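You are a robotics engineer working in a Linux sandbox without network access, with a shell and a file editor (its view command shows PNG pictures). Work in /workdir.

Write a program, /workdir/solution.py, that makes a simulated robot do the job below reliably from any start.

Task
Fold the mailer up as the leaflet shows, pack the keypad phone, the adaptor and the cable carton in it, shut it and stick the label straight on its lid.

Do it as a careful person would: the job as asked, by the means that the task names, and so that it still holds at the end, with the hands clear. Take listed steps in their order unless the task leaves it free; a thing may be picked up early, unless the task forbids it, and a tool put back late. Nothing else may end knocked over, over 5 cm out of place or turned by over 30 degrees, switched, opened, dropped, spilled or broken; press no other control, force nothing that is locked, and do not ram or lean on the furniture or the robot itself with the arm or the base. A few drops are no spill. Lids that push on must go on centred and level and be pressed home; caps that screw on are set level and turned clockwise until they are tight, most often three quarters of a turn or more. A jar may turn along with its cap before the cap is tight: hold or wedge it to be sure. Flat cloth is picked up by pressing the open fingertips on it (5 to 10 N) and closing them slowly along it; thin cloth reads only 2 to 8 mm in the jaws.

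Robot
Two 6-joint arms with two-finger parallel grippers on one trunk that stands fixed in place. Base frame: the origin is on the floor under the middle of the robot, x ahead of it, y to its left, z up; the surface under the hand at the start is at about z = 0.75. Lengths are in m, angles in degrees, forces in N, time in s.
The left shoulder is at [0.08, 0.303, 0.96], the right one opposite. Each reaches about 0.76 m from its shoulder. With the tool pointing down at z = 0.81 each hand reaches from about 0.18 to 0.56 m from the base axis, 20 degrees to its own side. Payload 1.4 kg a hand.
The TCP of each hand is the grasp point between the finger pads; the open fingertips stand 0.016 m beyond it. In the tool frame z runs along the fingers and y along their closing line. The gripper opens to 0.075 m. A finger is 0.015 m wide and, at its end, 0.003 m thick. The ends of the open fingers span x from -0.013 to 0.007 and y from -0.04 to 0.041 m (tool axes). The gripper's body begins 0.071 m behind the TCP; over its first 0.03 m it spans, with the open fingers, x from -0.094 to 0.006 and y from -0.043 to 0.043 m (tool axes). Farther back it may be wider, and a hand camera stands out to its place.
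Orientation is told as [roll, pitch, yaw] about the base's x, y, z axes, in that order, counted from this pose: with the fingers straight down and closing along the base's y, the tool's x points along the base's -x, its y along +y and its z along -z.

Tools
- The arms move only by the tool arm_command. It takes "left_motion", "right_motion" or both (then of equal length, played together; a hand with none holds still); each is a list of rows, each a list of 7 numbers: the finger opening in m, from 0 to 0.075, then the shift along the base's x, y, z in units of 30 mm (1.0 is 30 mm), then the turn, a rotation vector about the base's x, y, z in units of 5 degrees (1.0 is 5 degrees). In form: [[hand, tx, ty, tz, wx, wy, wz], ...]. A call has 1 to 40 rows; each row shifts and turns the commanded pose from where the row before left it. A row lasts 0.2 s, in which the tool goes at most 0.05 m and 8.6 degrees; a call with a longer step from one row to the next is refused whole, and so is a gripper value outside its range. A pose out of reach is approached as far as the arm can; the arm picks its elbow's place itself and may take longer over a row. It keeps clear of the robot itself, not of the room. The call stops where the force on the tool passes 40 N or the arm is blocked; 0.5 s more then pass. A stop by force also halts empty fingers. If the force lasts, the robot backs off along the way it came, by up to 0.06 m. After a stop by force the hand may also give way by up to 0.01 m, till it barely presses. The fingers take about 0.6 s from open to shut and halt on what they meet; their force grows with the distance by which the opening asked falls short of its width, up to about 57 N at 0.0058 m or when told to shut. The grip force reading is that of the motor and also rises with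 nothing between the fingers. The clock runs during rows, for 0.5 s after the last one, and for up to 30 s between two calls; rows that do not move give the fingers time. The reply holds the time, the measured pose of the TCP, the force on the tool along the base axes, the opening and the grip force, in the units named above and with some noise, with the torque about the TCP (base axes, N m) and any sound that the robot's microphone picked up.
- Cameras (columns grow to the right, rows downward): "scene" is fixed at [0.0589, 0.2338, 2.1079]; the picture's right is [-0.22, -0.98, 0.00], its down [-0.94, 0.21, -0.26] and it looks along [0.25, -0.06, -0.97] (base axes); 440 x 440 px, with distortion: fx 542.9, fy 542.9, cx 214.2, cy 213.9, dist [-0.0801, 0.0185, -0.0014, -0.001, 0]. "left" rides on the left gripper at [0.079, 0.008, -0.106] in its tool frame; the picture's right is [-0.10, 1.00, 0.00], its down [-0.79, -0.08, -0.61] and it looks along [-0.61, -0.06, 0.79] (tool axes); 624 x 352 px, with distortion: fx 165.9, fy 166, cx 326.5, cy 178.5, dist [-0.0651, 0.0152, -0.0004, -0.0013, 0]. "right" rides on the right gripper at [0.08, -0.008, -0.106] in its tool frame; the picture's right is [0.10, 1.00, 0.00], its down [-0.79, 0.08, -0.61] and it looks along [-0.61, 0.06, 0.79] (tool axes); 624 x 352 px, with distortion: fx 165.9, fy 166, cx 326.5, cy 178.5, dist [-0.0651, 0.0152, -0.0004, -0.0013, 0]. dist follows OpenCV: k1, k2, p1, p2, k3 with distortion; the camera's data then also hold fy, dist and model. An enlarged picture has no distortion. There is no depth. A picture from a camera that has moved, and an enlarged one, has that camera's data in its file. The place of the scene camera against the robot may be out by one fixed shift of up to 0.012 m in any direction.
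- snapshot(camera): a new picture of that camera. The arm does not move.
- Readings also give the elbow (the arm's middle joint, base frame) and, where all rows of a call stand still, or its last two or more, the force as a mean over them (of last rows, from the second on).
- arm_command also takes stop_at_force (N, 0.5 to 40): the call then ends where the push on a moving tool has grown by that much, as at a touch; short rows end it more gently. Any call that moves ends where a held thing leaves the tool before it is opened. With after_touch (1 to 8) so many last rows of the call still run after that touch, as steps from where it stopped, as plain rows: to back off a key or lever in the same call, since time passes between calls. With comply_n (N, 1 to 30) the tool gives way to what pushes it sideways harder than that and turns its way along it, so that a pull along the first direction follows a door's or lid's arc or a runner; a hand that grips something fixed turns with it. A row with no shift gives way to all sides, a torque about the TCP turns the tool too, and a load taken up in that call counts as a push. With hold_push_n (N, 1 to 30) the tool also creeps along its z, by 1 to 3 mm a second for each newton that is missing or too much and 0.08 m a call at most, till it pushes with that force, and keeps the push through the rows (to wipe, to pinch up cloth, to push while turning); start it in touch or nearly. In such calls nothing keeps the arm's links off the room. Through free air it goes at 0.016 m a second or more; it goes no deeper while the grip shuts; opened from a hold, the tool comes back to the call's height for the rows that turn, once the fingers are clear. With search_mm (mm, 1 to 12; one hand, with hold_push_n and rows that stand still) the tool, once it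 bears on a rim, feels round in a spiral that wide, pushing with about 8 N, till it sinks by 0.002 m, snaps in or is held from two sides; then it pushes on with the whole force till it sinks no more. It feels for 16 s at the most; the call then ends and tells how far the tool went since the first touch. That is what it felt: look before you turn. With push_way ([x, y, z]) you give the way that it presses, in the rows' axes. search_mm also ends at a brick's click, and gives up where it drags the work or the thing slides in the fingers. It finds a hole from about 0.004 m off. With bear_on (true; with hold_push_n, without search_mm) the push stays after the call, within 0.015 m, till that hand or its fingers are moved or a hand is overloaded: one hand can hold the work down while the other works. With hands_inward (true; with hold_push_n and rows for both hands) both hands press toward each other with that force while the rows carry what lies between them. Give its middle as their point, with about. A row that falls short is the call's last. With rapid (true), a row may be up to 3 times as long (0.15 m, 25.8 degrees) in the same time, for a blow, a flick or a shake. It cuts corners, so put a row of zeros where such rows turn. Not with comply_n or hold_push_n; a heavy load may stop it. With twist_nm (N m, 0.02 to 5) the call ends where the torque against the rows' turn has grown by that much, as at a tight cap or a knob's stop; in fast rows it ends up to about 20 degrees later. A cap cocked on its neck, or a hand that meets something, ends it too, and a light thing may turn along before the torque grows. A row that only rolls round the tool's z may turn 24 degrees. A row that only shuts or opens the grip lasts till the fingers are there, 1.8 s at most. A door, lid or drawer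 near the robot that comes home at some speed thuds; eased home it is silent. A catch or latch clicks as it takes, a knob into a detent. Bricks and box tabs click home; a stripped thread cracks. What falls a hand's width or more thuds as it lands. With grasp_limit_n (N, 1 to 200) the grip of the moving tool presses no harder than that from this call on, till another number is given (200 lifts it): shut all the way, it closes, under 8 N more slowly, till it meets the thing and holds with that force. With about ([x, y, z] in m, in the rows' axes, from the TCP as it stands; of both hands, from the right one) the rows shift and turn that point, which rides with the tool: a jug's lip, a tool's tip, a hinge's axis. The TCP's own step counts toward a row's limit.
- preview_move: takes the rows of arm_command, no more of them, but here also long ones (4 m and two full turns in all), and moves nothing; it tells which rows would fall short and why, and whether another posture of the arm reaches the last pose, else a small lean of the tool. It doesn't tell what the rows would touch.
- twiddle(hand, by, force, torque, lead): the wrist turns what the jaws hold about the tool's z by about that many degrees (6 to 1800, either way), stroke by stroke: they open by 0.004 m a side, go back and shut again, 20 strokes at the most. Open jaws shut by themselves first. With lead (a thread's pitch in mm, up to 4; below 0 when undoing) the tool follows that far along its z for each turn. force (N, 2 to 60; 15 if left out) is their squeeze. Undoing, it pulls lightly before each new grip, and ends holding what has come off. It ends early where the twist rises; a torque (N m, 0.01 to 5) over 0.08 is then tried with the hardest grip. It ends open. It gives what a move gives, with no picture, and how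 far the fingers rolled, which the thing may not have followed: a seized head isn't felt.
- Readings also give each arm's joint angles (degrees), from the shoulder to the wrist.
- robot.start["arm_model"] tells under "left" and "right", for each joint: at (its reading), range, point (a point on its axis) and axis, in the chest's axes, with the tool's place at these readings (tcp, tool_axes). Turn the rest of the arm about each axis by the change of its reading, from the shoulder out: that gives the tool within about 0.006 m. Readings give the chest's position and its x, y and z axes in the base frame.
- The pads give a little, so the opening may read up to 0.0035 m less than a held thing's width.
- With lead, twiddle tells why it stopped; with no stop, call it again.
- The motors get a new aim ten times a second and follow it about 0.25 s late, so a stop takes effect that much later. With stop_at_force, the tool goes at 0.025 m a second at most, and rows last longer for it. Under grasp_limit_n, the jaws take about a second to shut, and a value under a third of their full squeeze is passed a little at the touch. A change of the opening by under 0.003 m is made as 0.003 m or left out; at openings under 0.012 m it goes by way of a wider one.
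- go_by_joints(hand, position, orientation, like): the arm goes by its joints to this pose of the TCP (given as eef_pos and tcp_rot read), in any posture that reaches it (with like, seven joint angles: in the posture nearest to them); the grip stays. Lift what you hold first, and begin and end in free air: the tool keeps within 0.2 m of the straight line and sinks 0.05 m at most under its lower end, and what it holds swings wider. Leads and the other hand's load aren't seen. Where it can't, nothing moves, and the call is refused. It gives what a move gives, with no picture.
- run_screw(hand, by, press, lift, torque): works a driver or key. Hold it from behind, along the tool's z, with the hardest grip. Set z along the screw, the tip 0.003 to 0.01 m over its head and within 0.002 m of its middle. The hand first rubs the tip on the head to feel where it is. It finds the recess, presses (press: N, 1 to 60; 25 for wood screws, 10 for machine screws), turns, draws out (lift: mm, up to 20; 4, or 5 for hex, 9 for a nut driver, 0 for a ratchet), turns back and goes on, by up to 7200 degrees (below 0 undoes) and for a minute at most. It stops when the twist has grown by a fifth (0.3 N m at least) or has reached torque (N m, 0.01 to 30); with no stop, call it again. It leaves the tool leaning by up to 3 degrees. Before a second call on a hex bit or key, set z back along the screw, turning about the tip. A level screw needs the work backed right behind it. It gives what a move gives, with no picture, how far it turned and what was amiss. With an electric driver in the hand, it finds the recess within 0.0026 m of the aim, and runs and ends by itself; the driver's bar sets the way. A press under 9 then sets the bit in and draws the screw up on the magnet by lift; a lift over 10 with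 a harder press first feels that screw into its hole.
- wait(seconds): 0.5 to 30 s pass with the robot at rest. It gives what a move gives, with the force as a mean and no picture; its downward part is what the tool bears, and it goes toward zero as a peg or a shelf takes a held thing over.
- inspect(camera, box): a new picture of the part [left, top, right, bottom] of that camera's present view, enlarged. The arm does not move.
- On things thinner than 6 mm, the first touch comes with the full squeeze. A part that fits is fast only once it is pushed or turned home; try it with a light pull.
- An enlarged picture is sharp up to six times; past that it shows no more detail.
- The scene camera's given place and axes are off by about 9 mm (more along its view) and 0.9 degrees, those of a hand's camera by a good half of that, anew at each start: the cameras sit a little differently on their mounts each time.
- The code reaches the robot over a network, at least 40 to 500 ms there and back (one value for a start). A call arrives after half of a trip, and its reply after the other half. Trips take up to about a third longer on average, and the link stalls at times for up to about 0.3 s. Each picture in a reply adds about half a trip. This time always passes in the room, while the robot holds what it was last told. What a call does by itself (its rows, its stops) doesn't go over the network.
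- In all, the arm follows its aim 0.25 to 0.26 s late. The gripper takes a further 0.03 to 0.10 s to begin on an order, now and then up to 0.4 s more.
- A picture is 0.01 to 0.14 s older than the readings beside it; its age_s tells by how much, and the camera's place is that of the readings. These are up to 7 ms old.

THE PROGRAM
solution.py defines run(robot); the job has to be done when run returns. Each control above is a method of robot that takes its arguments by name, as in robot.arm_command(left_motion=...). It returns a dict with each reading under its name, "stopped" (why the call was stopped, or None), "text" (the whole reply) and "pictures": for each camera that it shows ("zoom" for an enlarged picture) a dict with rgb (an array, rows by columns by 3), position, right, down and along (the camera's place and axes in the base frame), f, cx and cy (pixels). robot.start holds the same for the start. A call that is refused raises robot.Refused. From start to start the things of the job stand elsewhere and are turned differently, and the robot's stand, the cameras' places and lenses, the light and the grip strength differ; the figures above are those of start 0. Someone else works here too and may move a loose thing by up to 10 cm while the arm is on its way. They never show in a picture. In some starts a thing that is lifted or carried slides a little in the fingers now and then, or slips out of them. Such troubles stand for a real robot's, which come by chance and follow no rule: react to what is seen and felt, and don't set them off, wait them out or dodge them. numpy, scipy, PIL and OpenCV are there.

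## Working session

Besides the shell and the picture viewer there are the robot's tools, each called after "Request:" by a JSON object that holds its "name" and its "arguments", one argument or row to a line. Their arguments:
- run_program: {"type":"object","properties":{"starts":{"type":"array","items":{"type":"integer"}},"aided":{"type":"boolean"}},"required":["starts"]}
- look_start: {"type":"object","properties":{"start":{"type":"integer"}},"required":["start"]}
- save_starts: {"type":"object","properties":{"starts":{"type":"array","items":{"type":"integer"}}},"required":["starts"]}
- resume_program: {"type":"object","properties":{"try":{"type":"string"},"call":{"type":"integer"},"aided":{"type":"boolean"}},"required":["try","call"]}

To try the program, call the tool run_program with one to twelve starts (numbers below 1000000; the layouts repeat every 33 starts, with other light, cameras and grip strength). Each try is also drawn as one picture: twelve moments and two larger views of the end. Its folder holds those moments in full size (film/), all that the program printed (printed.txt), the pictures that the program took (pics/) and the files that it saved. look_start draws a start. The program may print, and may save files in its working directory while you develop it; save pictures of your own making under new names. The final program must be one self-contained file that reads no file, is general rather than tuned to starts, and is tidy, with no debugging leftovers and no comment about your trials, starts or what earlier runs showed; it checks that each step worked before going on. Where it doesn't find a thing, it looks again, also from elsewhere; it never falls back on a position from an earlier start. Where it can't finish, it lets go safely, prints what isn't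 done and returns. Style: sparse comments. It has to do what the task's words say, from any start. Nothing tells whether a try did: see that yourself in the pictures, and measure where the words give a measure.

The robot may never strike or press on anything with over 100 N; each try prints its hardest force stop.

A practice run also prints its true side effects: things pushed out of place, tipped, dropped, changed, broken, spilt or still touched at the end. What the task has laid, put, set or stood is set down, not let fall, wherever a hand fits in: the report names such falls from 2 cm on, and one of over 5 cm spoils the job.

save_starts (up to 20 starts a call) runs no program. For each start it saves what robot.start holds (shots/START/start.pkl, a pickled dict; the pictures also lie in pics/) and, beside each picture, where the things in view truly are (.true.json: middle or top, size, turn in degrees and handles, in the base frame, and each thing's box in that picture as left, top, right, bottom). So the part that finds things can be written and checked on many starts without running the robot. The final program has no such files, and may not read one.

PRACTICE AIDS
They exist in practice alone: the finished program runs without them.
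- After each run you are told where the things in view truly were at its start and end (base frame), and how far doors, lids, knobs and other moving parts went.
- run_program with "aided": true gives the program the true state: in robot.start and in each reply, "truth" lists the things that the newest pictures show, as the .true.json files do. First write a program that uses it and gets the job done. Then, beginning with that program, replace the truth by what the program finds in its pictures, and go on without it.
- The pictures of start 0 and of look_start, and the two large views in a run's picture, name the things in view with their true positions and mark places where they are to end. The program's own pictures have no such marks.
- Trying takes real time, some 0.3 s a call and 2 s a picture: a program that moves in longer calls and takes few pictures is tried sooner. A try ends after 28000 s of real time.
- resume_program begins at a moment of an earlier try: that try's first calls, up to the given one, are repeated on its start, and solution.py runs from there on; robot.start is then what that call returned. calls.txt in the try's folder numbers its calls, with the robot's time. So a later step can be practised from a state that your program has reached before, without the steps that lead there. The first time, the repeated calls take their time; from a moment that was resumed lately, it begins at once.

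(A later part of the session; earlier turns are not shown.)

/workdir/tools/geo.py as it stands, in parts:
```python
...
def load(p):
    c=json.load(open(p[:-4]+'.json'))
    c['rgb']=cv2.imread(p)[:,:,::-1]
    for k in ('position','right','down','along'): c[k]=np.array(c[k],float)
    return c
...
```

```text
truly, at the start (base frame, m): mailer middle [0.355, 0.006, 0.751], turned -107.0 degrees; keypad phone middle [0.426, 0.337, 0.758], turned -146.0 degrees; mailer inside top [0.359, 0.005, 0.753], turned -107.0 degrees; adaptor middle [0.557, 0.267, 0.761], turned -132.0 degrees; cable carton middle [0.535, 0.173, 0.759], turned 105.0 degrees; label middle [0.388, -0.309, 0.825], turned -83.0 degrees; mailer right front ear middle [0.241, -0.08, 0.751], turned to -0.0 degrees (shut 90.0, open 0.0); mailer right outer wall middle [0.318, -0.116, 0.751], turned to -0.0 degrees (shut 90.0, open 0.0); mailer front wall middle [0.274, 0.031, 0.751], turned to 0.0 degrees (shut 90.0, open 0.0); mailer right wall top middle [0.308, -0.149, 0.751], turned to 0.0 degrees (shut 90.0, open 0.0); mailer right inner wall middle [0.298, -0.182, 0.751], turned to 0.0 degrees (shut 90.0, open 0.0); mailer right back ear middle [0.402, -0.13, 0.751], turned to 0.0 degrees (shut 90.0, open 0.0); mailer back wall middle [0.437, -0.019, 0.751], turned to -0.0 degrees (shut 90.0, open 0.0); mailer left front ear middle [0.309, 0.142, 0.751], turned to -0.0 degrees (shut 90.0, open 0.0); mailer left inner wall middle [0.413, 0.194, 0.751], turned to 0.0 degrees (shut 90.0, open 0.0); mailer left wall top middle [0.403, 0.161, 0.751], turned to 0.0 degrees (shut 90.0, open 0.0)
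truly, at the end (base frame, m): mailer middle [0.355, 0.006, 0.751], turned -107.0 degrees; keypad phone middle [0.426, 0.337, 0.758], turned -146.0 degrees; mailer inside top [0.359, 0.005, 0.753], turned -107.0 degrees; adaptor middle [0.557, 0.267, 0.761], turned -132.0 degrees; cable carton middle [0.535, 0.173, 0.759], turned 105.0 degrees; label middle [0.388, -0.309, 0.825], turned -83.0 degrees; label feeder middle [0.439, -0.303, 0.787], turned -83.0 degrees; mailer right inner wall middle [0.298, -0.182, 0.751], turned to 0.0 degrees (shut 90.0, open 0.0); mailer right wall top middle [0.308, -0.149, 0.751], turned to 0.0 degrees (shut 90.0, open 0.0); blue lead middle [0.353, 0.563, 0.752]; green lead middle [0.353, 0.451, 0.752]; mailer right back ear middle [0.402, -0.13, 0.751], turned to 0.0 degrees (shut 90.0, open 0.0); mailer right outer wall middle [0.318, -0.116, 0.751], turned to -0.0 degrees (shut 90.0, open 0.0); mailer right lid wing middle [0.486, -0.147, 0.751], turned to 0.0 degrees (shut 90.0, open 0.0); blue plug middle [0.46, 0.587, 0.754], turned -90.0 degrees; blue plug middle [0.461, 0.539, 0.755], turned -90.0 degrees
truly, parts that move: mailer right front ear turns from 90 (shut) to 0 (open) degrees: -0 at the start, -0 to -0 on the way, -0 at the end; mailer right outer wall turns from 90 (shut) to 0 (open) degrees: -0 at the start, -0 to -0 on the way, -0 at the end; mailer front wall turns from 90 (shut) to 0 (open) degrees: 0 at the start, 0 to 0 on the way, 0 at the end; mailer right wall top turns from 90 (shut) to 0 (open) degrees: 0 at the start, 0 to 0 on the way, 0 at the end; mailer right inner wall turns from 90 (shut) to 0 (open) degrees: 0 at the start, 0 to 0 on the way, 0 at the end; mailer right back ear turns from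 90 (shut) to 0 (open) degrees: 0 at the start, 0 to 0 on the way, 0 at the end; mailer back wall turns from 90 (shut) to 0 (open) degrees: -0 at the start, -0 to -0 on the way, -0 at the end; mailer left front ear turns from 90 (shut) to 0 (open) degrees: -0 at the start, -0 to -0 on the way, -0 at the end

start 109: the program ran to its end; ended at 8 s after 11 calls; force stops 0; side effects: none; picture: runs/079_start109/film.png
truly, at the start (base frame, m): mailer middle [0.433, -0.086, 0.751], turned -119.0 degrees; keypad phone middle [0.331, 0.172, 0.758], turned -11.0 degrees; mailer inside top [0.437, -0.088, 0.753], turned -119.0 degrees; adaptor middle [0.514, 0.205, 0.761], turned 3.0 degrees; cable carton middle [0.417, 0.198, 0.759], turned -5.0 degrees; label middle [0.393, -0.408, 0.825], turned -98.0 degrees; mailer right front ear middle [0.303, -0.147, 0.751], turned to -0.0 degrees (shut 90.0, open 0.0); mailer right outer wall middle [0.371, -0.198, 0.751], turned to -0.0 degrees (shut 90.0, open 0.0); mailer front wall middle [0.359, -0.045, 0.751], turned to 0.0 degrees (shut 90.0, open 0.0); mailer right wall top middle [0.354, -0.228, 0.751], turned to 0.0 degrees (shut 90.0, open 0.0); mailer right inner wall middle [0.337, -0.258, 0.751], turned to 0.0 degrees (shut 90.0, open 0.0); mailer right back ear middle [0.45, -0.229, 0.751], turned to 0.0 degrees (shut 90.0, open 0.0); mailer back wall middle [0.508, -0.128, 0.751], turned to -0.0 degrees (shut 90.0, open 0.0); blue lead middle [0.403, 0.463, 0.752]; mailer left front ear middle [0.416, 0.056, 0.751], turned to -0.0 degrees (shut 90.0, open 0.0); green lead middle [0.403, 0.351, 0.752]
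truly, at the end (base frame, m): mailer middle [0.433, -0.086, 0.751], turned -119.0 degrees; keypad phone middle [0.331, 0.172, 0.758], turned -11.0 degrees; mailer inside top [0.437, -0.088, 0.753], turned -119.0 degrees; adaptor middle [0.514, 0.205, 0.761], turned 3.0 degrees; cable carton middle [0.417, 0.198, 0.759], turned -5.0 degrees; label middle [0.393, -0.408, 0.825], turned -98.0 degrees; label feeder middle [0.444, -0.415, 0.787], turned -98.0 degrees; mailer right inner wall middle [0.337, -0.258, 0.751], turned to 0.0 degrees (shut 90.0, open 0.0); mailer right wall top middle [0.354, -0.228, 0.751], turned to 0.0 degrees (shut 90.0, open 0.0); mailer right back ear middle [0.45, -0.229, 0.751], turned to 0.0 degrees (shut 90.0, open 0.0); mailer right outer wall middle [0.371, -0.198, 0.751], turned to -0.0 degrees (shut 90.0, open 0.0); blue lead middle [0.403, 0.463, 0.752]; mailer right lid wing middle [0.529, -0.263, 0.751], turned to 0.0 degrees (shut 90.0, open 0.0); mailer right front ear middle [0.303, -0.147, 0.751], turned to -0.0 degrees (shut 90.0, open 0.0); green lead middle [0.403, 0.351, 0.752]; yellow plug middle [0.514, 0.549, 0.755], turned -90.0 degrees
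truly, parts that move: mailer right front ear turns from 90 (shut) to 0 (open) degrees: -0 at the start, -0 to -0 on the way, -0 at the end; mailer right outer wall turns from 90 (shut) to 0 (open) degrees: -0 at the start, -0 to -0 on the way, -0 at the end; mailer front wall turns from 90 (shut) to 0 (open) degrees: 0 at the start, 0 to 0 on the way, 0 at the end; mailer right wall top turns from 90 (shut) to 0 (open) degrees: 0 at the start, 0 to 0 on the way, 0 at the end; mailer right inner wall turns from 90 (shut) to 0 (open) degrees: 0 at the start, 0 to 0 on the way, 0 at the end; mailer right back ear turns from 90 (shut) to 0 (open) degrees: 0 at the start, 0 to 0 on the way, 0 at the end; mailer back wall turns from 90 (shut) to 0 (open) degrees: -0 at the start, -0 to -0 on the way, -0 at the end; mailer left front ear turns from 90 (shut) to 0 (open) degrees: -0 at the start, -0 to -0 on the way, -0 at the end

start 116: the program ran to its end; ended at 9 s after 11 calls; force stops 0; side effects: none; picture: runs/079_start116/film.png
truly, at the start (base frame, m): mailer middle [0.538, 0.035, 0.751], turned 90.0 degrees; keypad phone middle [0.413, 0.391, 0.758], turned 21.0 degrees; mailer inside top [0.534, 0.035, 0.753], turned 90.0 degrees; adaptor middle [0.431, 0.252, 0.761], turned 166.0 degrees; cable carton middle [0.592, 0.378, 0.759], turned -127.0 degrees; label middle [0.621, -0.251, 0.825], turned -93.0 degrees; mailer tuck flap middle [0.289, 0.037, 0.751], turned to -0.0 degrees (shut 90.0, open 0.0); mailer lid middle [0.369, 0.037, 0.751], turned to -0.0 degrees (shut 90.0, open 0.0); mailer left lid wing middle [0.368, -0.071, 0.751], turned to 0.0 degrees (shut 90.0, open 0.0); blue lead middle [0.453, 0.613, 0.752];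 green lead middle [0.453, 0.501, 0.752]; mailer right lid wing middle [0.37, 0.144, 0.751], turned to 0.0 degrees (shut 90.0, open 0.0); mailer back wall middle [0.453, 0.036, 0.751], turned to -0.0 degrees (shut 90.0, open 0.0); mailer left back ear middle [0.453, -0.08, 0.751], turned to 0.0 degrees (shut 90.0, open 0.0); mailer right back ear middle [0.455, 0.152, 0.751], turned to 0.0 degrees (shut 90.0, open 0.0); mailer left outer wall middle [0.537, -0.092, 0.751], turned to -0.0 degrees (shut 90.0, open 0.0)
truly, at the end (base frame, m): mailer middle [0.538, 0.035, 0.751], turned 90.0 degrees; keypad phone middle [0.413, 0.391, 0.758], turned 21.0 degrees; mailer inside top [0.534, 0.035, 0.753], turned 90.0 degrees; adaptor middle [0.431, 0.252, 0.761], turned 166.0 degrees; cable carton middle [0.592, 0.378, 0.759], turned -127.0 degrees; label middle [0.621, -0.251, 0.825], turned -93.0 degrees; label feeder middle [0.672, -0.254, 0.787], turned -93.0 degrees; mailer left inner wall middle [0.537, -0.161, 0.751], turned to 0.0 degrees (shut 90.0, open 0.0); mailer left wall top middle [0.537, -0.127, 0.751], turned to 0.0 degrees (shut 90.0, open 0.0); mailer left outer wall middle [0.537, -0.092, 0.751], turned to -0.0 degrees (shut 90.0, open 0.0); mailer left front ear middle [0.622, -0.082, 0.751], turned to -0.0 degrees (shut 90.0, open 0.0); mailer left back ear middle [0.453, -0.08, 0.751], turned to 0.0 degrees (shut 90.0, open 0.0); green lead middle [0.453, 0.501, 0.752]; blue lead middle [0.453, 0.613, 0.752]; mailer left lid wing middle [0.368, -0.071, 0.751], turned to 0.0 degrees (shut 90.0, open 0.0); mailer front wall middle [0.624, 0.035, 0.751], turned to 0.0 degrees (shut 90.0, open 0.0)
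truly, parts that move: mailer tuck flap turns from 90 (shut) to 0 (open) degrees: -0 at the start, -0 to -0 on the way, -0 at the end; mailer lid turns from 90 (shut) to 0 (open) degrees: -0 at the start, -0 to -0 on the way, -0 at the end; mailer left lid wing turns from 90 (shut) to 0 (open) degrees: 0 at the start, 0 to 0 on the way, 0 at the end; mailer right lid wing turns from 90 (shut) to 0 (open) degrees: 0 at the start, 0 to 0 on the way, 0 at the end; mailer back wall turns from 90 (shut) to 0 (open) degrees: -0 at the start, -0 to -0 on the way, -0 at the end; mailer left back ear turns from 90 (shut) to 0 (open) degrees: 0 at the start, 0 to 0 on the way, 0 at the end; mailer right back ear turns from 90 (shut) to 0 (open) degrees: 0 at the start, 0 to 0 on the way, 0 at the end; mailer left outer wall turns from 90 (shut) to 0 (open) degrees: -0 at the start, -0 to -0 on the way, -0 at the end

start 118: the program ran to its end; ended at 13 s after 11 calls; force stops 0; side effects: none; picture: runs/079_start118/film.png
truly, at the start (base frame, m): mailer middle [0.472, -0.176, 0.751], turned -10.0 degrees; keypad phone middle [0.287, 0.127, 0.758], turned -12.0 degrees; mailer inside top [0.473, -0.172, 0.753], turned -10.0 degrees; adaptor middle [0.593, 0.194, 0.761], turned 18.0 degrees; cable carton middle [0.402, 0.261, 0.759], turned 30.0 degrees; label middle [0.479, -0.389, 0.825], turned -95.0 degrees; mailer left front ear middle [0.343, -0.238, 0.751], turned to -0.0 degrees (shut 90.0, open 0.0); mailer left outer wall middle [0.346, -0.153, 0.751], turned to -0.0 degrees (shut 90.0, open 0.0); mailer left wall top middle [0.312, -0.147, 0.751], turned to 0.0 degrees (shut 90.0, open 0.0); mailer left inner wall middle [0.278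, -0.141, 0.751], turned to 0.0 degrees (shut 90.0, open 0.0); mailer left lid wing middle [0.396, 0.01, 0.751], turned to 0.0 degrees (shut 90.0, open 0.0); mailer front wall middle [0.457, -0.26, 0.751], turned to 0.0 degrees (shut 90.0, open 0.0); mailer left back ear middle [0.373, -0.073, 0.751], turned to 0.0 degrees (shut 90.0, open 0.0); mailer back wall middle [0.487, -0.092, 0.751], turned to -0.0 degrees (shut 90.0, open 0.0); mailer tuck flap middle [0.517, 0.07, 0.751], turned to -0.0 degrees (shut 90.0, open 0.0); mailer lid middle [0.502, -0.009, 0.751], turned to -0.0 degrees (shut 90.0, open 0.0)
truly, at the end (base frame, m): mailer middle [0.472, -0.176, 0.751], turned -10.0 degrees; keypad phone middle [0.287, 0.127, 0.758], turned -12.0 degrees; mailer inside top [0.473, -0.172, 0.753], turned -10.0 degrees; adaptor middle [0.593, 0.194, 0.761], turned 18.0 degrees; cable carton middle [0.402, 0.261, 0.759], turned 30.0 degrees; label middle [0.479, -0.389, 0.825], turned -95.0 degrees; label feeder middle [0.53, -0.393, 0.787], turned -95.0 degrees; mailer front wall middle [0.457, -0.26, 0.751], turned to 0.0 degrees (shut 90.0, open 0.0); mailer left front ear middle [0.343, -0.238, 0.751], turned to -0.0 degrees (shut 90.0, open 0.0); mailer right front ear middle [0.571, -0.28, 0.751], turned to -0.0 degrees (shut 90.0, open 0.0); blue lead middle [0.353, 0.463, 0.752]; yellow plug middle [0.464, 0.549, 0.755], turned -90.0 degrees; mailer left outer wall middle [0.346, -0.153, 0.751], turned to -0.0 degrees (shut 90.0, open 0.0); green lead middle [0.353, 0.351, 0.752]; blue plug middle [0.46, 0.487, 0.754], turned -90.0 degrees; mailer right outer wall middle [0.597, -0.199, 0.751], turned to -0.0 degrees (shut 90.0, open 0.0)
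truly, parts that move: mailer left front ear turns from 90 (shut) to 0 (open) degrees: -0 at the start, -0 to -0 on the way, -0 at the end; mailer left outer wall turns from 90 (shut) to 0 (open) degrees: -0 at the start, -0 to -0 on the way, -0 at the end; mailer left wall top turns from 90 (shut) to 0 (open) degrees: 0 at the start, 0 to 0 on the way, 0 at the end; mailer left inner wall turns from 90 (shut) to 0 (open) degrees: 0 at the start, 0 to 0 on the way, 0 at the end; mailer left lid wing turns from 90 (shut) to 0 (open) degrees: 0 at the start, 0 to 0 on the way, 0 at the end; mailer front wall turns from 90 (shut) to 0 (open) degrees: 0 at the start, 0 to 0 on the way, 0 at the end; mailer left back ear turns from 90 (shut) to 0 (open) degrees: 0 at the start, 0 to 0 on the way, 0 at the end; mailer back wall turns from 90 (shut) to 0 (open) degrees: -0 at the start, -0 to -0 on the way, -0 at the end

start 119: the program ran to its end; ended at 11 s after 11 calls; force stops 0; side effects: none; picture: runs/079_start119/film.png
truly, at the start (base frame, m): mailer middle [0.461, 0.042, 0.751], turned -98.0 degrees; keypad phone middle [0.453, 0.373, 0.758], turned -63.0 degrees; mailer inside top [0.465, 0.041, 0.753], turned -98.0 degrees; adaptor middle [0.601, 0.234, 0.761], turned -79.0 degrees; cable carton middle [0.655, 0.341, 0.759], turned -84.0 degrees; label middle [0.602, -0.214, 0.825], turned -70.0 degrees; mailer left front ear middle [0.393, 0.168, 0.751], turned to -0.0 degrees (shut 90.0, open 0.0); mailer left inner wall middle [0.487, 0.236, 0.751], turned to 0.0 degrees (shut 90.0, open 0.0); mailer left wall top middle [0.483, 0.202, 0.751], turned to 0.0 degrees (shut 90.0, open 0.0); mailer left outer wall middle [0.478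, 0.168, 0.751], turned to -0.0 degrees (shut 90.0, open 0.0); green lead middle [0.453, 0.501, 0.752]; mailer front wall middle [0.377, 0.053, 0.751], turned to 0.0 degrees (shut 90.0, open 0.0); mailer left back ear middle [0.56, 0.145, 0.751], turned to 0.0 degrees (shut 90.0, open 0.0); green plug middle [0.562, 0.477, 0.756], turned -90.0 degrees; mailer right inner wall middle [0.435, -0.153, 0.751], turned to 0.0 degrees (shut 90.0, open 0.0); green plug middle [0.562, 0.525, 0.756], turned -90.0 degrees
truly, at the end (base frame, m): mailer middle [0.461, 0.042, 0.751], turned -98.0 degrees; keypad phone middle [0.453, 0.373, 0.758], turned -63.0 degrees; mailer inside top [0.465, 0.041, 0.753], turned -98.0 degrees; adaptor middle [0.601, 0.234, 0.761], turned -79.0 degrees; cable carton middle [0.655, 0.341, 0.759], turned -84.0 degrees; label middle [0.602, -0.214, 0.825], turned -70.0 degrees; label feeder middle [0.649, -0.197, 0.787], turned -70.0 degrees; mailer right inner wall middle [0.435, -0.153, 0.751], turned to 0.0 degrees (shut 90.0, open 0.0); mailer right back ear middle [0.529, -0.085, 0.751], turned to 0.0 degrees (shut 90.0, open 0.0); mailer right lid wing middle [0.615, -0.088, 0.751], turned to 0.0 degrees (shut 90.0, open 0.0); mailer right wall top middle [0.439, -0.119, 0.751], turned to 0.0 degrees (shut 90.0, open 0.0); mailer right outer wall middle [0.444, -0.085, 0.751], turned to -0.0 degrees (shut 90.0, open 0.0); green lead middle [0.453, 0.501, 0.752]; blue lead middle [0.453, 0.613, 0.752]; mailer right front ear middle [0.362, -0.062, 0.751], turned to -0.0 degrees (shut 90.0, open 0.0); mailer lid middle [0.629, 0.019, 0.751], turned to -0.0 degrees (shut 90.0, open 0.0)
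truly, parts that move: mailer left front ear turns from 90 (shut) to 0 (open) degrees: -0 at the start, -0 to -0 on the way, -0 at the end; mailer left inner wall turns from 90 (shut) to 0 (open) degrees: 0 at the start, 0 to 0 on the way, 0 at the end; mailer left wall top turns from 90 (shut) to 0 (open) degrees: 0 at the start, 0 to 0 on the way, 0 at the end; mailer left outer wall turns from 90 (shut) to 0 (open) degrees: -0 at the start, -0 to -0 on the way, -0 at the end; mailer front wall turns from 90 (shut) to 0 (open) degrees: 0 at the start, 0 to 0 on the way, 0 at the end; mailer left back ear turns from 90 (shut) to 0 (open) degrees: 0 at the start, 0 to 0 on the way, 0 at the end; mailer right inner wall turns from 90 (shut) to 0 (open) degrees: 0 at the start, 0 to 0 on the way, 0 at the end; mailer right wall top turns from 90 (shut) to 0 (open) degrees: 0 at the start, 0 to 0 on the way, 0 at the end

start 120: the program ran to its end; ended at 12 s after 11 calls; force stops 0; side effects: none; picture: runs/079_start120/film.png
truly, at the start (base frame, m): mailer middle [0.406, -0.085, 0.751], turned -85.0 degrees; keypad phone middle [0.426, 0.214, 0.758], turned -145.0 degrees; mailer inside top [0.41, -0.084, 0.753], turned -85.0 degrees; adaptor middle [0.548, 0.128, 0.761], turned 93.0 degrees; cable carton middle [0.543, 0.213, 0.759], turned 162.0 degrees; label middle [0.473, -0.35, 0.825], turned -91.0 degrees; blue lead middle [0.353, 0.463, 0.752]; green lead middle [0.353, 0.351, 0.752]; mailer front wall middle [0.321, -0.092, 0.751], turned to 0.0 degrees (shut 90.0, open 0.0); blue plug middle [0.46, 0.487, 0.754], turned -90.0 degrees; blue plug middle [0.461, 0.439, 0.755], turned -90.0 degrees; yellow plug middle [0.464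, 0.549, 0.755], turned -90.0 degrees; mailer right front ear middle [0.332, -0.208, 0.751], turned to -0.0 degrees (shut 90.0, open 0.0); green plug middle [0.462, 0.375, 0.756], turned -90.0 degrees; mailer left front ear middle [0.312, 0.024, 0.751], turned to -0.0 degrees (shut 90.0, open 0.0); green plug middle [0.462, 0.327, 0.756], turned -90.0 degrees
truly, at the end (base frame, m): mailer middle [0.406, -0.085, 0.751], turned -85.0 degrees; keypad phone middle [0.426, 0.214, 0.758], turned -145.0 degrees; mailer inside top [0.41, -0.084, 0.753], turned -85.0 degrees; adaptor middle [0.548, 0.128, 0.761], turned 93.0 degrees; cable carton middle [0.543, 0.213, 0.759], turned 162.0 degrees; label middle [0.473, -0.35, 0.825], turned -91.0 degrees; label feeder middle [0.524, -0.351, 0.787], turned -91.0 degrees; mailer right inner wall middle [0.423, -0.281, 0.751], turned to 0.0 degrees (shut 90.0, open 0.0); mailer right wall top middle [0.42, -0.246, 0.751], turned to 0.0 degrees (shut 90.0, open 0.0); mailer right outer wall middle [0.417, -0.212, 0.751], turned to -0.0 degrees (shut 90.0, open 0.0); mailer right front ear middle [0.332, -0.208, 0.751], turned to -0.0 degrees (shut 90.0, open 0.0); mailer right back ear middle [0.5, -0.193, 0.751], turned to 0.0 degrees (shut 90.0, open 0.0); blue lead middle [0.353, 0.463, 0.752]; mailer right lid wing middle [0.584, -0.178, 0.751], turned to 0.0 degrees (shut 90.0, open 0.0); yellow plug middle [0.464, 0.549, 0.755], turned -90.0 degrees; blue plug middle [0.46, 0.487, 0.754], turned -90.0 degrees
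truly, parts that move: mailer front wall turns from 90 (shut) to 0 (open) degrees: 0 at the start, 0 to 0 on the way, 0 at the end; mailer right front ear turns from 90 (shut) to 0 (open) degrees: -0 at the start, -0 to -0 on the way, -0 at the end; mailer left front ear turns from 90 (shut) to 0 (open) degrees: -0 at the start, -0 to -0 on the way, -0 at the end; mailer right inner wall turns from 90 (shut) to 0 (open) degrees: 0 at the start, 0 to 0 on the way, 0 at the end; mailer right wall top turns from 90 (shut) to 0 (open) degrees: 0 at the start, 0 to 0 on the way, 0 at the end; mailer right outer wall turns from 90 (shut) to 0 (open) degrees: -0 at the start, -0 to -0 on the way, -0 at the end; mailer right back ear turns from 90 (shut) to 0 (open) degrees: 0 at the start, 0 to 0 on the way, 0 at the end; mailer right lid wing turns from 90 (shut) to 0 (open) degrees: 0 at the start, 0 to 0 on the way, 0 at the end

start 125: the program ran to its end; ended at 12 s after 11 calls; force stops 0; side effects: none; picture: runs/079_start125/film.png
truly, at the start (base frame, m): mailer middle [0.287, -0.006, 0.751], turned -87.0 degrees; keypad phone middle [0.449, 0.282, 0.758], turned -29.0 degrees; mailer inside top [0.291, -0.006, 0.753], turned -87.0 degrees; adaptor middle [0.546, 0.2, 0.761], turned 151.0 degrees; cable carton middle [0.654, 0.294, 0.759], turned 137.0 degrees; label middle [0.428, -0.308, 0.825], turned -72.0 degrees; mailer left inner wall middle [0.277, 0.19, 0.751], turned to 0.0 degrees (shut 90.0, open 0.0); mailer front wall middle [0.202, -0.01, 0.751], turned to -0.0 degrees (shut 90.0, open 0.0); mailer right outer wall middle [0.293, -0.133, 0.751], turned to -0.0 degrees (shut 90.0, open 0.0); mailer left wall top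 middle [0.279, 0.156, 0.751], turned to 0.0 degrees (shut 90.0, open 0.0); mailer right front ear middle [0.209, -0.127, 0.751], turned to -0.0 degrees (shut 90.0, open 0.0); mailer left outer wall middle [0.28, 0.121, 0.751], turned to -0.0 degrees (shut 90.0, open 0.0); mailer left back ear middle [0.365, 0.114, 0.751], turned to 0.0 degrees (shut 90.0, open 0.0); mailer back wall middle [0.372, -0.002, 0.751], turned to -0.0 degrees (shut 90.0, open 0.0); mailer right wall top middle [0.295, -0.168, 0.751], turned to 0.0 degrees (shut 90.0, open 0.0); mailer right back ear middle [0.377, -0.118, 0.751], turned to 0.0 degrees (shut 90.0, open 0.0)
truly, at the end (base frame, m): mailer middle [0.287, -0.006, 0.751], turned -87.0 degrees; keypad phone middle [0.449, 0.282, 0.758], turned -29.0 degrees; mailer inside top [0.291, -0.006, 0.753], turned -87.0 degrees; adaptor middle [0.546, 0.2, 0.761], turned 151.0 degrees; cable carton middle [0.654, 0.294, 0.759], turned 137.0 degrees; label middle [0.428, -0.308, 0.825], turned -72.0 degrees; label feeder middle [0.476, -0.291, 0.787], turned -72.0 degrees; mailer right inner wall middle [0.297, -0.203, 0.751], turned to 0.0 degrees (shut 90.0, open 0.0); blue lead middle [0.303, 0.563, 0.752]; green lead middle [0.303, 0.451, 0.752]; mailer right wall top middle [0.295, -0.168, 0.751], turned to 0.0 degrees (shut 90.0, open 0.0); blue plug middle [0.411, 0.539, 0.755], turned -90.0 degrees; blue plug middle [0.41, 0.587, 0.754], turned -90.0 degrees; mailer right back ear middle [0.377, -0.118, 0.751], turned to 0.0 degrees (shut 90.0, open 0.0); mailer right outer wall middle [0.293, -0.133, 0.751], turned to -0.0 degrees (shut 90.0, open 0.0); green plug middle [0.412, 0.475, 0.756], turned -90.0 degrees
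truly, parts that move: mailer left inner wall turns from 90 (shut) to 0 (open) degrees: 0 at the start, 0 to 0 on the way, 0 at the end; mailer front wall turns from 90 (shut) to 0 (open) degrees: -0 at the start, -0 to -0 on the way, -0 at the end; mailer right outer wall turns from 90 (shut) to 0 (open) degrees: -0 at the start, -0 to -0 on the way, -0 at the end; mailer left wall top turns from 90 (shut) to 0 (open) degrees: 0 at the start, 0 to 0 on the way, 0 at the end; mailer right front ear turns from 90 (shut) to 0 (open) degrees: -0 at the start, -0 to -0 on the way, -0 at the end; mailer left outer wall turns from 90 (shut) to 0 (open) degrees: -0 at the start, -0 to -0 on the way, -0 at the end; mailer left back ear turns from 90 (shut) to 0 (open) degrees: 0 at the start, 0 to 0 on the way, 0 at the end; mailer back wall turns from 90 (shut) to 0 (open) degrees: -0 at the start, -0 to -0 on the way, -0 at the end

start 127: the program ran to its end; ended at 12 s after 11 calls; force stops 0; side effects: none; picture: runs/079_start127/film.png
truly, at the start (base frame, m): mailer middle [0.466, 0.089, 0.751], turned -100.0 degrees; keypad phone middle [0.377, 0.296, 0.758], turned 161.0 degrees; mailer inside top [0.47, 0.088, 0.753], turned -100.0 degrees; adaptor middle [0.508, 0.393, 0.761], turned -114.0 degrees; cable carton middle [0.63, 0.278, 0.759], turned 123.0 degrees; label middle [0.536, -0.263, 0.825], turned -58.0 degrees; mailer left front ear middle [0.404, 0.218, 0.751], turned to -0.0 degrees (shut 90.0, open 0.0); mailer right front ear middle [0.363, -0.011, 0.751], turned to -0.0 degrees (shut 90.0, open 0.0); mailer front wall middle [0.383, 0.104, 0.751], turned to 0.0 degrees (shut 90.0, open 0.0); mailer left outer wall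 middle [0.489, 0.215, 0.751], turned to -0.0 degrees (shut 90.0, open 0.0); mailer left wall top middle [0.495, 0.249, 0.751], turned to 0.0 degrees (shut 90.0, open 0.0); mailer right outer wall middle [0.444, -0.036, 0.751], turned to -0.0 degrees (shut 90.0, open 0.0); mailer right wall top middle [0.438, -0.071, 0.751], turned to 0.0 degrees (shut 90.0, open 0.0); mailer right inner wall middle [0.432, -0.104, 0.751], turned to 0.0 degrees (shut 90.0, open 0.0); mailer left inner wall middle [0.501, 0.283, 0.751], turned to 0.0 degrees (shut 90.0, open 0.0); mailer left back ear middle [0.57, 0.189, 0.751], turned to 0.0 degrees (shut 90.0, open 0.0)
truly, at the end (base frame, m): mailer middle [0.466, 0.089, 0.751], turned -100.0 degrees; keypad phone middle [0.377, 0.296, 0.758], turned 161.0 degrees; mailer inside top [0.47, 0.088, 0.753], turned -100.0 degrees; adaptor middle [0.508, 0.393, 0.761], turned -114.0 degrees; cable carton middle [0.63, 0.278, 0.759], turned 123.0 degrees; label middle [0.536, -0.263, 0.825], turned -58.0 degrees; label feeder middle [0.579, -0.236, 0.787], turned -58.0 degrees; mailer right inner wall middle [0.432, -0.104, 0.751], turned to 0.0 degrees (shut 90.0, open 0.0); green lead middle [0.453, 0.501, 0.752]; mailer right wall top middle [0.438, -0.071, 0.751], turned to 0.0 degrees (shut 90.0, open 0.0); blue lead middle [0.453, 0.613, 0.752]; mailer right back ear middle [0.529, -0.04, 0.751], turned to 0.0 degrees (shut 90.0, open 0.0); mailer right lid wing middle [0.615, -0.047, 0.751], turned to 0.0 degrees (shut 90.0, open 0.0); mailer right outer wall middle [0.444, -0.036, 0.751], turned to -0.0 degrees (shut 90.0, open 0.0); mailer right front ear middle [0.363, -0.011, 0.751], turned to -0.0 degrees (shut 90.0,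 open 0.0); green plug middle [0.562, 0.525, 0.756], turned -90.0 degrees
truly, parts that move: mailer left front ear turns from 90 (shut) to 0 (open) degrees: -0 at the start, -0 to -0 on the way, -0 at the end; mailer right front ear turns from 90 (shut) to 0 (open) degrees: -0 at the start, -0 to -0 on the way, -0 at the end; mailer front wall turns from 90 (shut) to 0 (open) degrees: 0 at the start, 0 to 0 on the way, 0 at the end; mailer left outer wall turns from 90 (shut) to 0 (open) degrees: -0 at the start, -0 to -0 on the way, -0 at the end; mailer left wall top turns from 90 (shut) to 0 (open) degrees: 0 at the start, 0 to 0 on the way, 0 at the end; mailer right outer wall turns from 90 (shut) to 0 (open) degrees: -0 at the start, -0 to -0 on the way, -0 at the end; mailer right wall top turns from 90 (shut) to 0 (open) degrees: 0 at the start, 0 to 0 on the way, 0 at the end; mailer right inner wall turns from 90 (shut) to 0 (open) degrees: 0 at the start, 0 to 0 on the way, 0 at the end

start 131: the program ran to its end; ended at 13 s after 11 calls; force stops 0; side effects: none; picture: runs/079_start131/film.png
truly, at the start (base frame, m): mailer middle [0.434, 0.085, 0.751], turned -79.0 degrees; keypad phone middle [0.374, 0.376, 0.758], turned 110.0 degrees; mailer inside top [0.438, 0.086, 0.753], turned -79.0 degrees; adaptor middle [0.508, 0.472, 0.761], turned -110.0 degrees; cable carton middle [0.573, 0.357, 0.759], turned 13.0 degrees; label middle [0.558, -0.219, 0.825], turned -51.0 degrees; mailer right front ear middle [0.374, -0.045, 0.751], turned to -0.0 degrees (shut 90.0, open 0.0); mailer front wall middle [0.351, 0.068, 0.751], turned to 0.0 degrees (shut 90.0, open 0.0); mailer right outer wall middle [0.459, -0.04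, 0.751], turned to -0.0 degrees (shut 90.0, open 0.0); mailer right wall top middle [0.466, -0.074, 0.751], turned to 0.0 degrees (shut 90.0, open 0.0); mailer right inner wall middle [0.472, -0.108, 0.751], turned to 0.0 degrees (shut 90.0, open 0.0); mailer left front ear middle [0.329, 0.183, 0.751], turned to -0.0 degrees (shut 90.0, open 0.0); green lead middle [0.403, 0.551, 0.752]; mailer right back ear middle [0.539, -0.013, 0.751], turned to 0.0 degrees (shut 90.0, open 0.0); mailer left outer wall middle [0.409, 0.21, 0.751], turned to -0.0 degrees (shut 90.0, open 0.0); mailer back wall middle [0.518, 0.102, 0.751], turned to -0.0 degrees (shut 90.0, open 0.0)
truly, at the end (base frame, m): mailer middle [0.434, 0.085, 0.751], turned -79.0 degrees; keypad phone middle [0.374, 0.376, 0.758], turned 110.0 degrees; mailer inside top [0.438, 0.086, 0.753], turned -79.0 degrees; adaptor middle [0.508, 0.472, 0.761], turned -110.0 degrees; cable carton middle [0.573, 0.357, 0.759], turned 13.0 degrees; label middle [0.558, -0.219, 0.825], turned -51.0 degrees; label feeder middle [0.598, -0.187, 0.787], turned -51.0 degrees; mailer right inner wall middle [0.472, -0.108, 0.751], turned to 0.0 degrees (shut 90.0, open 0.0); mailer right wall top middle [0.466, -0.074, 0.751], turned to 0.0 degrees (shut 90.0, open 0.0); mailer right outer wall middle [0.459, -0.04, 0.751], turned to -0.0 degrees (shut 90.0, open 0.0); mailer right front ear middle [0.374, -0.045, 0.751], turned to -0.0 degrees (shut 90.0, open 0.0); mailer right back ear middle [0.539, -0.013, 0.751], turned to 0.0 degrees (shut 90.0, open 0.0); green lead middle [0.403, 0.551, 0.752]; blue lead middle [0.403, 0.663, 0.752]; mailer right lid wing middle [0.622, 0.012, 0.751], turned to 0.0 degrees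 (shut 90.0, open 0.0); green plug middle [0.512, 0.575, 0.756], turned -90.0 degrees
truly, parts that move: mailer right front ear turns from 90 (shut) to 0 (open) degrees: -0 at the start, -0 to -0 on the way, -0 at the end; mailer front wall turns from 90 (shut) to 0 (open) degrees: 0 at the start, 0 to 0 on the way, 0 at the end; mailer right outer wall turns from 90 (shut) to 0 (open) degrees: -0 at the start, -0 to -0 on the way, -0 at the end; mailer right wall top turns from 90 (shut) to 0 (open) degrees: 0 at the start, 0 to 0 on the way, 0 at the end; mailer right inner wall turns from 90 (shut) to 0 (open) degrees: 0 at the start, 0 to 0 on the way, 0 at the end; mailer left front ear turns from 90 (shut) to 0 (open) degrees: -0 at the start, -0 to -0 on the way, -0 at the end; mailer right back ear turns from 90 (shut) to 0 (open) degrees: 0 at the start, 0 to 0 on the way, 0 at the end; mailer left outer wall turns from 90 (shut) to 0 (open) degrees: -0 at the start, -0 to -0 on the way, -0 at the end
```

```bash
cd /workdir; cat /tmp/dry1.txt | head -150 | awk 'NR<=147' | cut -c1-95 | grep -v '^$' | awk '/=====/{n=$2} {print}' | sed 's/   */ /g' | head -100
```

```text
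===== pry (miss/deck/jointmargin)
yaw -20 y: -90 -60 -30 0 30 60 90 120
 x=0.34 M16 ok6 ok10 ok14 ok17 ok20 ok22 ok23
 x=0.36 M58 M5 ok7 ok11 ok14 ok17 ok19 ok21
 x=0.38 M64 M41 ok2 ok7 ok11 ok14 ok16 ok18
 x=0.40 M103 M69 M33 ok2 ok7 ok10 ok13 ok15
 x=0.42 M133 M86 M68 M31 ok2 ok6 ok9 ok11
 x=0.44 M168 M124 M82 M73 M35 M7 ok4 ok7
 x=0.46 M201 M160 M119 M82 M72 M46 M17 ok2
yaw -10 y: -90 -60 -30 0 30 60 90 120
 x=0.34 ok5 ok10 ok14 ok18 ok20 ok22 ok24 ok25
 x=0.36 M15 ok6 ok11 ok14 ok17 ok19 ok21 ok22
 x=0.38 M47 M7 ok7 ok10 ok14 ok16 ok18 ok20
 x=0.40 M72 M51 M4 ok6 ok10 ok12 ok15 ok17
 x=0.42 M112 M63 M46 M6 ok5 ok8 ok11 ok13
 x=0.44 M149 M106 M61 M49 M13 ok4 ok7 ok9
 x=0.46 M184 M142 M104 M64 M61 M24 M3 ok4
yaw 0 y: -90 -60 -30 0 30 60 90 120
 x=0.34 ok11 ok16 ok19 ok22 ok24 ok25 ok26 ok27
 x=0.36 ok7 ok12 ok16 ok18 ok21 ok22 ok24 ok25
 x=0.38 M10 ok7 ok12 ok15 ok17 ok19 ok21 ok22
 x=0.40 M40 M5 ok7 ok11 ok14 ok16 ok18 ok19
 x=0.42 M85 M40 M6 ok6 ok9 ok12 ok14 ok16
 x=0.44 M127 M76 M49 M12 ok4 ok8 ok10 ok12
 x=0.46 M166 M120 M74 M54 M23 ok2 ok5 ok7
yaw 10 y: -90 -60 -30 0 30 60 90 120
 x=0.34 ok18 ok22 ok24 ok26 ok28 ok29 ok30 ok30
 x=0.36 ok14 ok18 ok21 ok23 ok25 ok26 ok27 ok28
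 x=0.38 ok9 ok14 ok17 ok20 ok22 ok23 ok24 ok25
 x=0.40 M4 ok9 ok13 ok16 ok18 ok20 ok21 ok22
 x=0.42 M53 ok2 ok8 ok12 ok14 ok16 ok18 ok19
 x=0.44 M103 M41 M6 ok6 ok10 ok12 ok14 ok15
 x=0.46 M146 M94 M41 M16 ok4 ok7 ok9 ok11
yaw 20 y: -90 -60 -30 0 30 60 90 120
 x=0.34 ok25 ok28 ok30 ok32 ok33 ok34 ok34 ok34
 x=0.36 ok21 ok24 ok27 ok29 ok30 ok31 ok32 ok32
 x=0.38 ok16 ok20 ok23 ok25 ok27 ok28 ok29 ok29
 x=0.40 ok11 ok16 ok19 ok22 ok23 ok25 ok25 ok26
 x=0.42 M11 ok11 ok15 ok18 ok20 ok21 ok22 ok23
 x=0.44 M76 ok3 ok9 ok13 ok16 ok17 ok19 ok19
 x=0.46 M125 M64 M4 ok7 ok11 ok13 ok14 ok15
yaw 30 y: -90 -60 -30 0 30 60 90 120
 x=0.34 ok27 ok31 ok33 ok35 ok37 ok38 ok39 ok39
 x=0.36 ok24 ok28 ok31 ok33 ok35 ok36 ok37 ok36
 x=0.38 ok21 ok26 ok29 ok31 ok33 ok33 ok34 ok34
 x=0.40 ok18 ok23 ok26 ok28 ok29 ok30 ok31 ok31
 x=0.42 ok13 ok18 ok22 ok24 ok26 ok27 ok27 ok27
 x=0.44 M40 ok13 ok17 ok20 ok22 ok23 ok24 ok24
 x=0.46 M106 M26 ok11 ok15 ok17 ok19 ok20 ok20
===== crack (miss/deck/jointmargin)
yaw -20 y: -90 -60 -30 0 30 60 90 120
 x=0.34 M218D-56 M192D-56 M170D-56 M163D-56 M123D-56 M148D-56 M175D-56 M199D-56
 x=0.36 M291D-36 M267D-36 M241D-36 M219D-36 M174D-36 M172D-36 M196D-36 M218D-36
 x=0.38 M331D-16 M305D-16 M282D-16 M262D-16 M225D-16 M200D-16 M221D-16 M241D-16
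 x=0.40 M364 M340 M319 M301 M268 M237 M248 M266
 x=0.42 M396 M374 M354 M337 M308 M279 M276 M292
 x=0.44 M426 M405 M387 M371 M344 M319 M303 M318
 x=0.46 M455 M436 M418 M403 M379 M355 M335 M345
yaw -10 y: -90 -60 -30 0 30 60 90 120
 x=0.34 D-43 D-43 D-43 D-43 D-43 M39D-43 M102D-43 M148D-43
 x=0.36 D-23 D-23 D-23 D-23 M9D-23 M71D-23 M118D-23 M146D-23
 x=0.38 M88D-3 M83D-3 M91D-3 M111D-3 M42D-3 M87D-3 M124D-3 M159D-3
 x=0.40 M194 M197 M207 M194 M130 M110 M147 M179
 x=0.42 M288 M284 M267 M270 M211 M165 M176 M205
 x=0.44 M365 M345 M326 M310 M283 M232 M207 M232
 x=0.46 M399 M380 M362 M347 M323 M299 M270 M260
yaw 0 y: -90 -60 -30 0 30 60 90 120
 x=0.34 M15D-35 D-35 D-35 D-35 D-35 D-35 D-35 M27D-35
 x=0.36 M3D-15 D-15 D-15 D-15 D-15 D-15 D-15 M39D-15
 x=0.38 ok4 ok10 ok16 ok16 ok16 ok15 ok2 M57
 x=0.40 ok6 ok12 ok17 ok16 ok16 ok13 M14 M92
 x=0.42 ok9 ok15 ok17 ok16 ok16 ok9 M39 M89
 x=0.44 M61 M58 M71 M95 M3 ok4 M57 M110
 x=0.46 M186 M176 M176 M208 M121 M48 M101 M142
yaw 10 y: -90 -60 -30 0 30 60 90 120
 x=0.34 M83D-23 M27D-23 D-23 D-23 D-23 D-23 D-23 D-23
 x=0.36 M58D-3 M8D-3 D-3 D-3 D-3 D-3 D-3 D-3
 x=0.38 M29 ok4 ok10 ok16 ok16 ok16 ok17 ok16
 x=0.40 ok2 ok7 ok12 ok18 ok16 ok16 ok16 ok12
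 x=0.42 ok6 ok10 ok15 ok18 ok17 ok16 ok12 M68
 x=0.44 ok10 ok14 ok18 ok17 ok14 ok10 M53 M123
 x=0.46 ok14 ok15 ok14 ok11 ok8 M47 M112 M168
yaw 20 y: -90 -60 -30 0 30 60 90 120
 x=0.34 M109D-5 M64D-5 M15D-5 D-5 D-5 D-5 D-5 D-5
 x=0.36 M69 M33 ok3 ok9 ok13 ok13 ok13 ok14
 x=0.38 M30 ok2 ok7 ok12 ok17 ok17 ok14 ok7
 x=0.40 ok3 ok6 ok10 ok15 ok16 ok13 ok7 M62
 x=0.42 ok7 ok10 ok14 ok14 ok11 ok6 M44 M115
 x=0.44 ok5 ok7 ok8 ok8 ok4 M38 M103 M160
 x=0.46 M45 M44 M51 M66 M86 M111 M152 M200
yaw 30 y: -90 -60 -30 0 30 60 90 120
 x=0.34 M69D-3 M51D-3 M19D-3 D-3 D-3 M2D-3 M11D-3 M3D-3
 x=0.36 M26 M11 ok4 ok8 ok8 ok6 ok5 ok2
 x=0.38 ok4 ok5 ok8 ok11 ok11 ok9 M2 M70
 x=0.40 ok3 ok4 ok4 ok4 M16 M53 M91 M130
 x=0.42 M40 M42 M52 M69 M92 M119 M148 M180
 x=0.44 M104 M107 M116 M131 M149 M171 M197 M226
 x=0.46 M158 M161 M170 M182 M198 M217 M242 M269
===== lears (miss/deck/jointmargin)
yaw -20 y: -90 -60 -30 0 30 60 90 120
```

```bash
cd /workdir && python3 - <<'E'
import pickle,glob,cv2,numpy as np
D=[pickle.load(open(f,'rb')) for f in sorted(glob.glob('runs/079_*/data.pkl'))]
for k in ('over','left','label'):
    ims=[cv2.resize(np.asarray(d[k]['pic']['rgb'])[...,::-1],(440,440) if k!='label' else (440,352),interpolation=cv2.INTER_AREA) for d in D]
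    cv2.imwrite(f'view/{k}.png',np.vstack([np.hstack(ims[i:i+4]) for i in (0,4,8)])); print(np.asarray(D[0][k]['pic']['rgb']).shape)
E
```

```text
(440, 440, 3)
(440, 440, 3)
(350, 624, 3)
```

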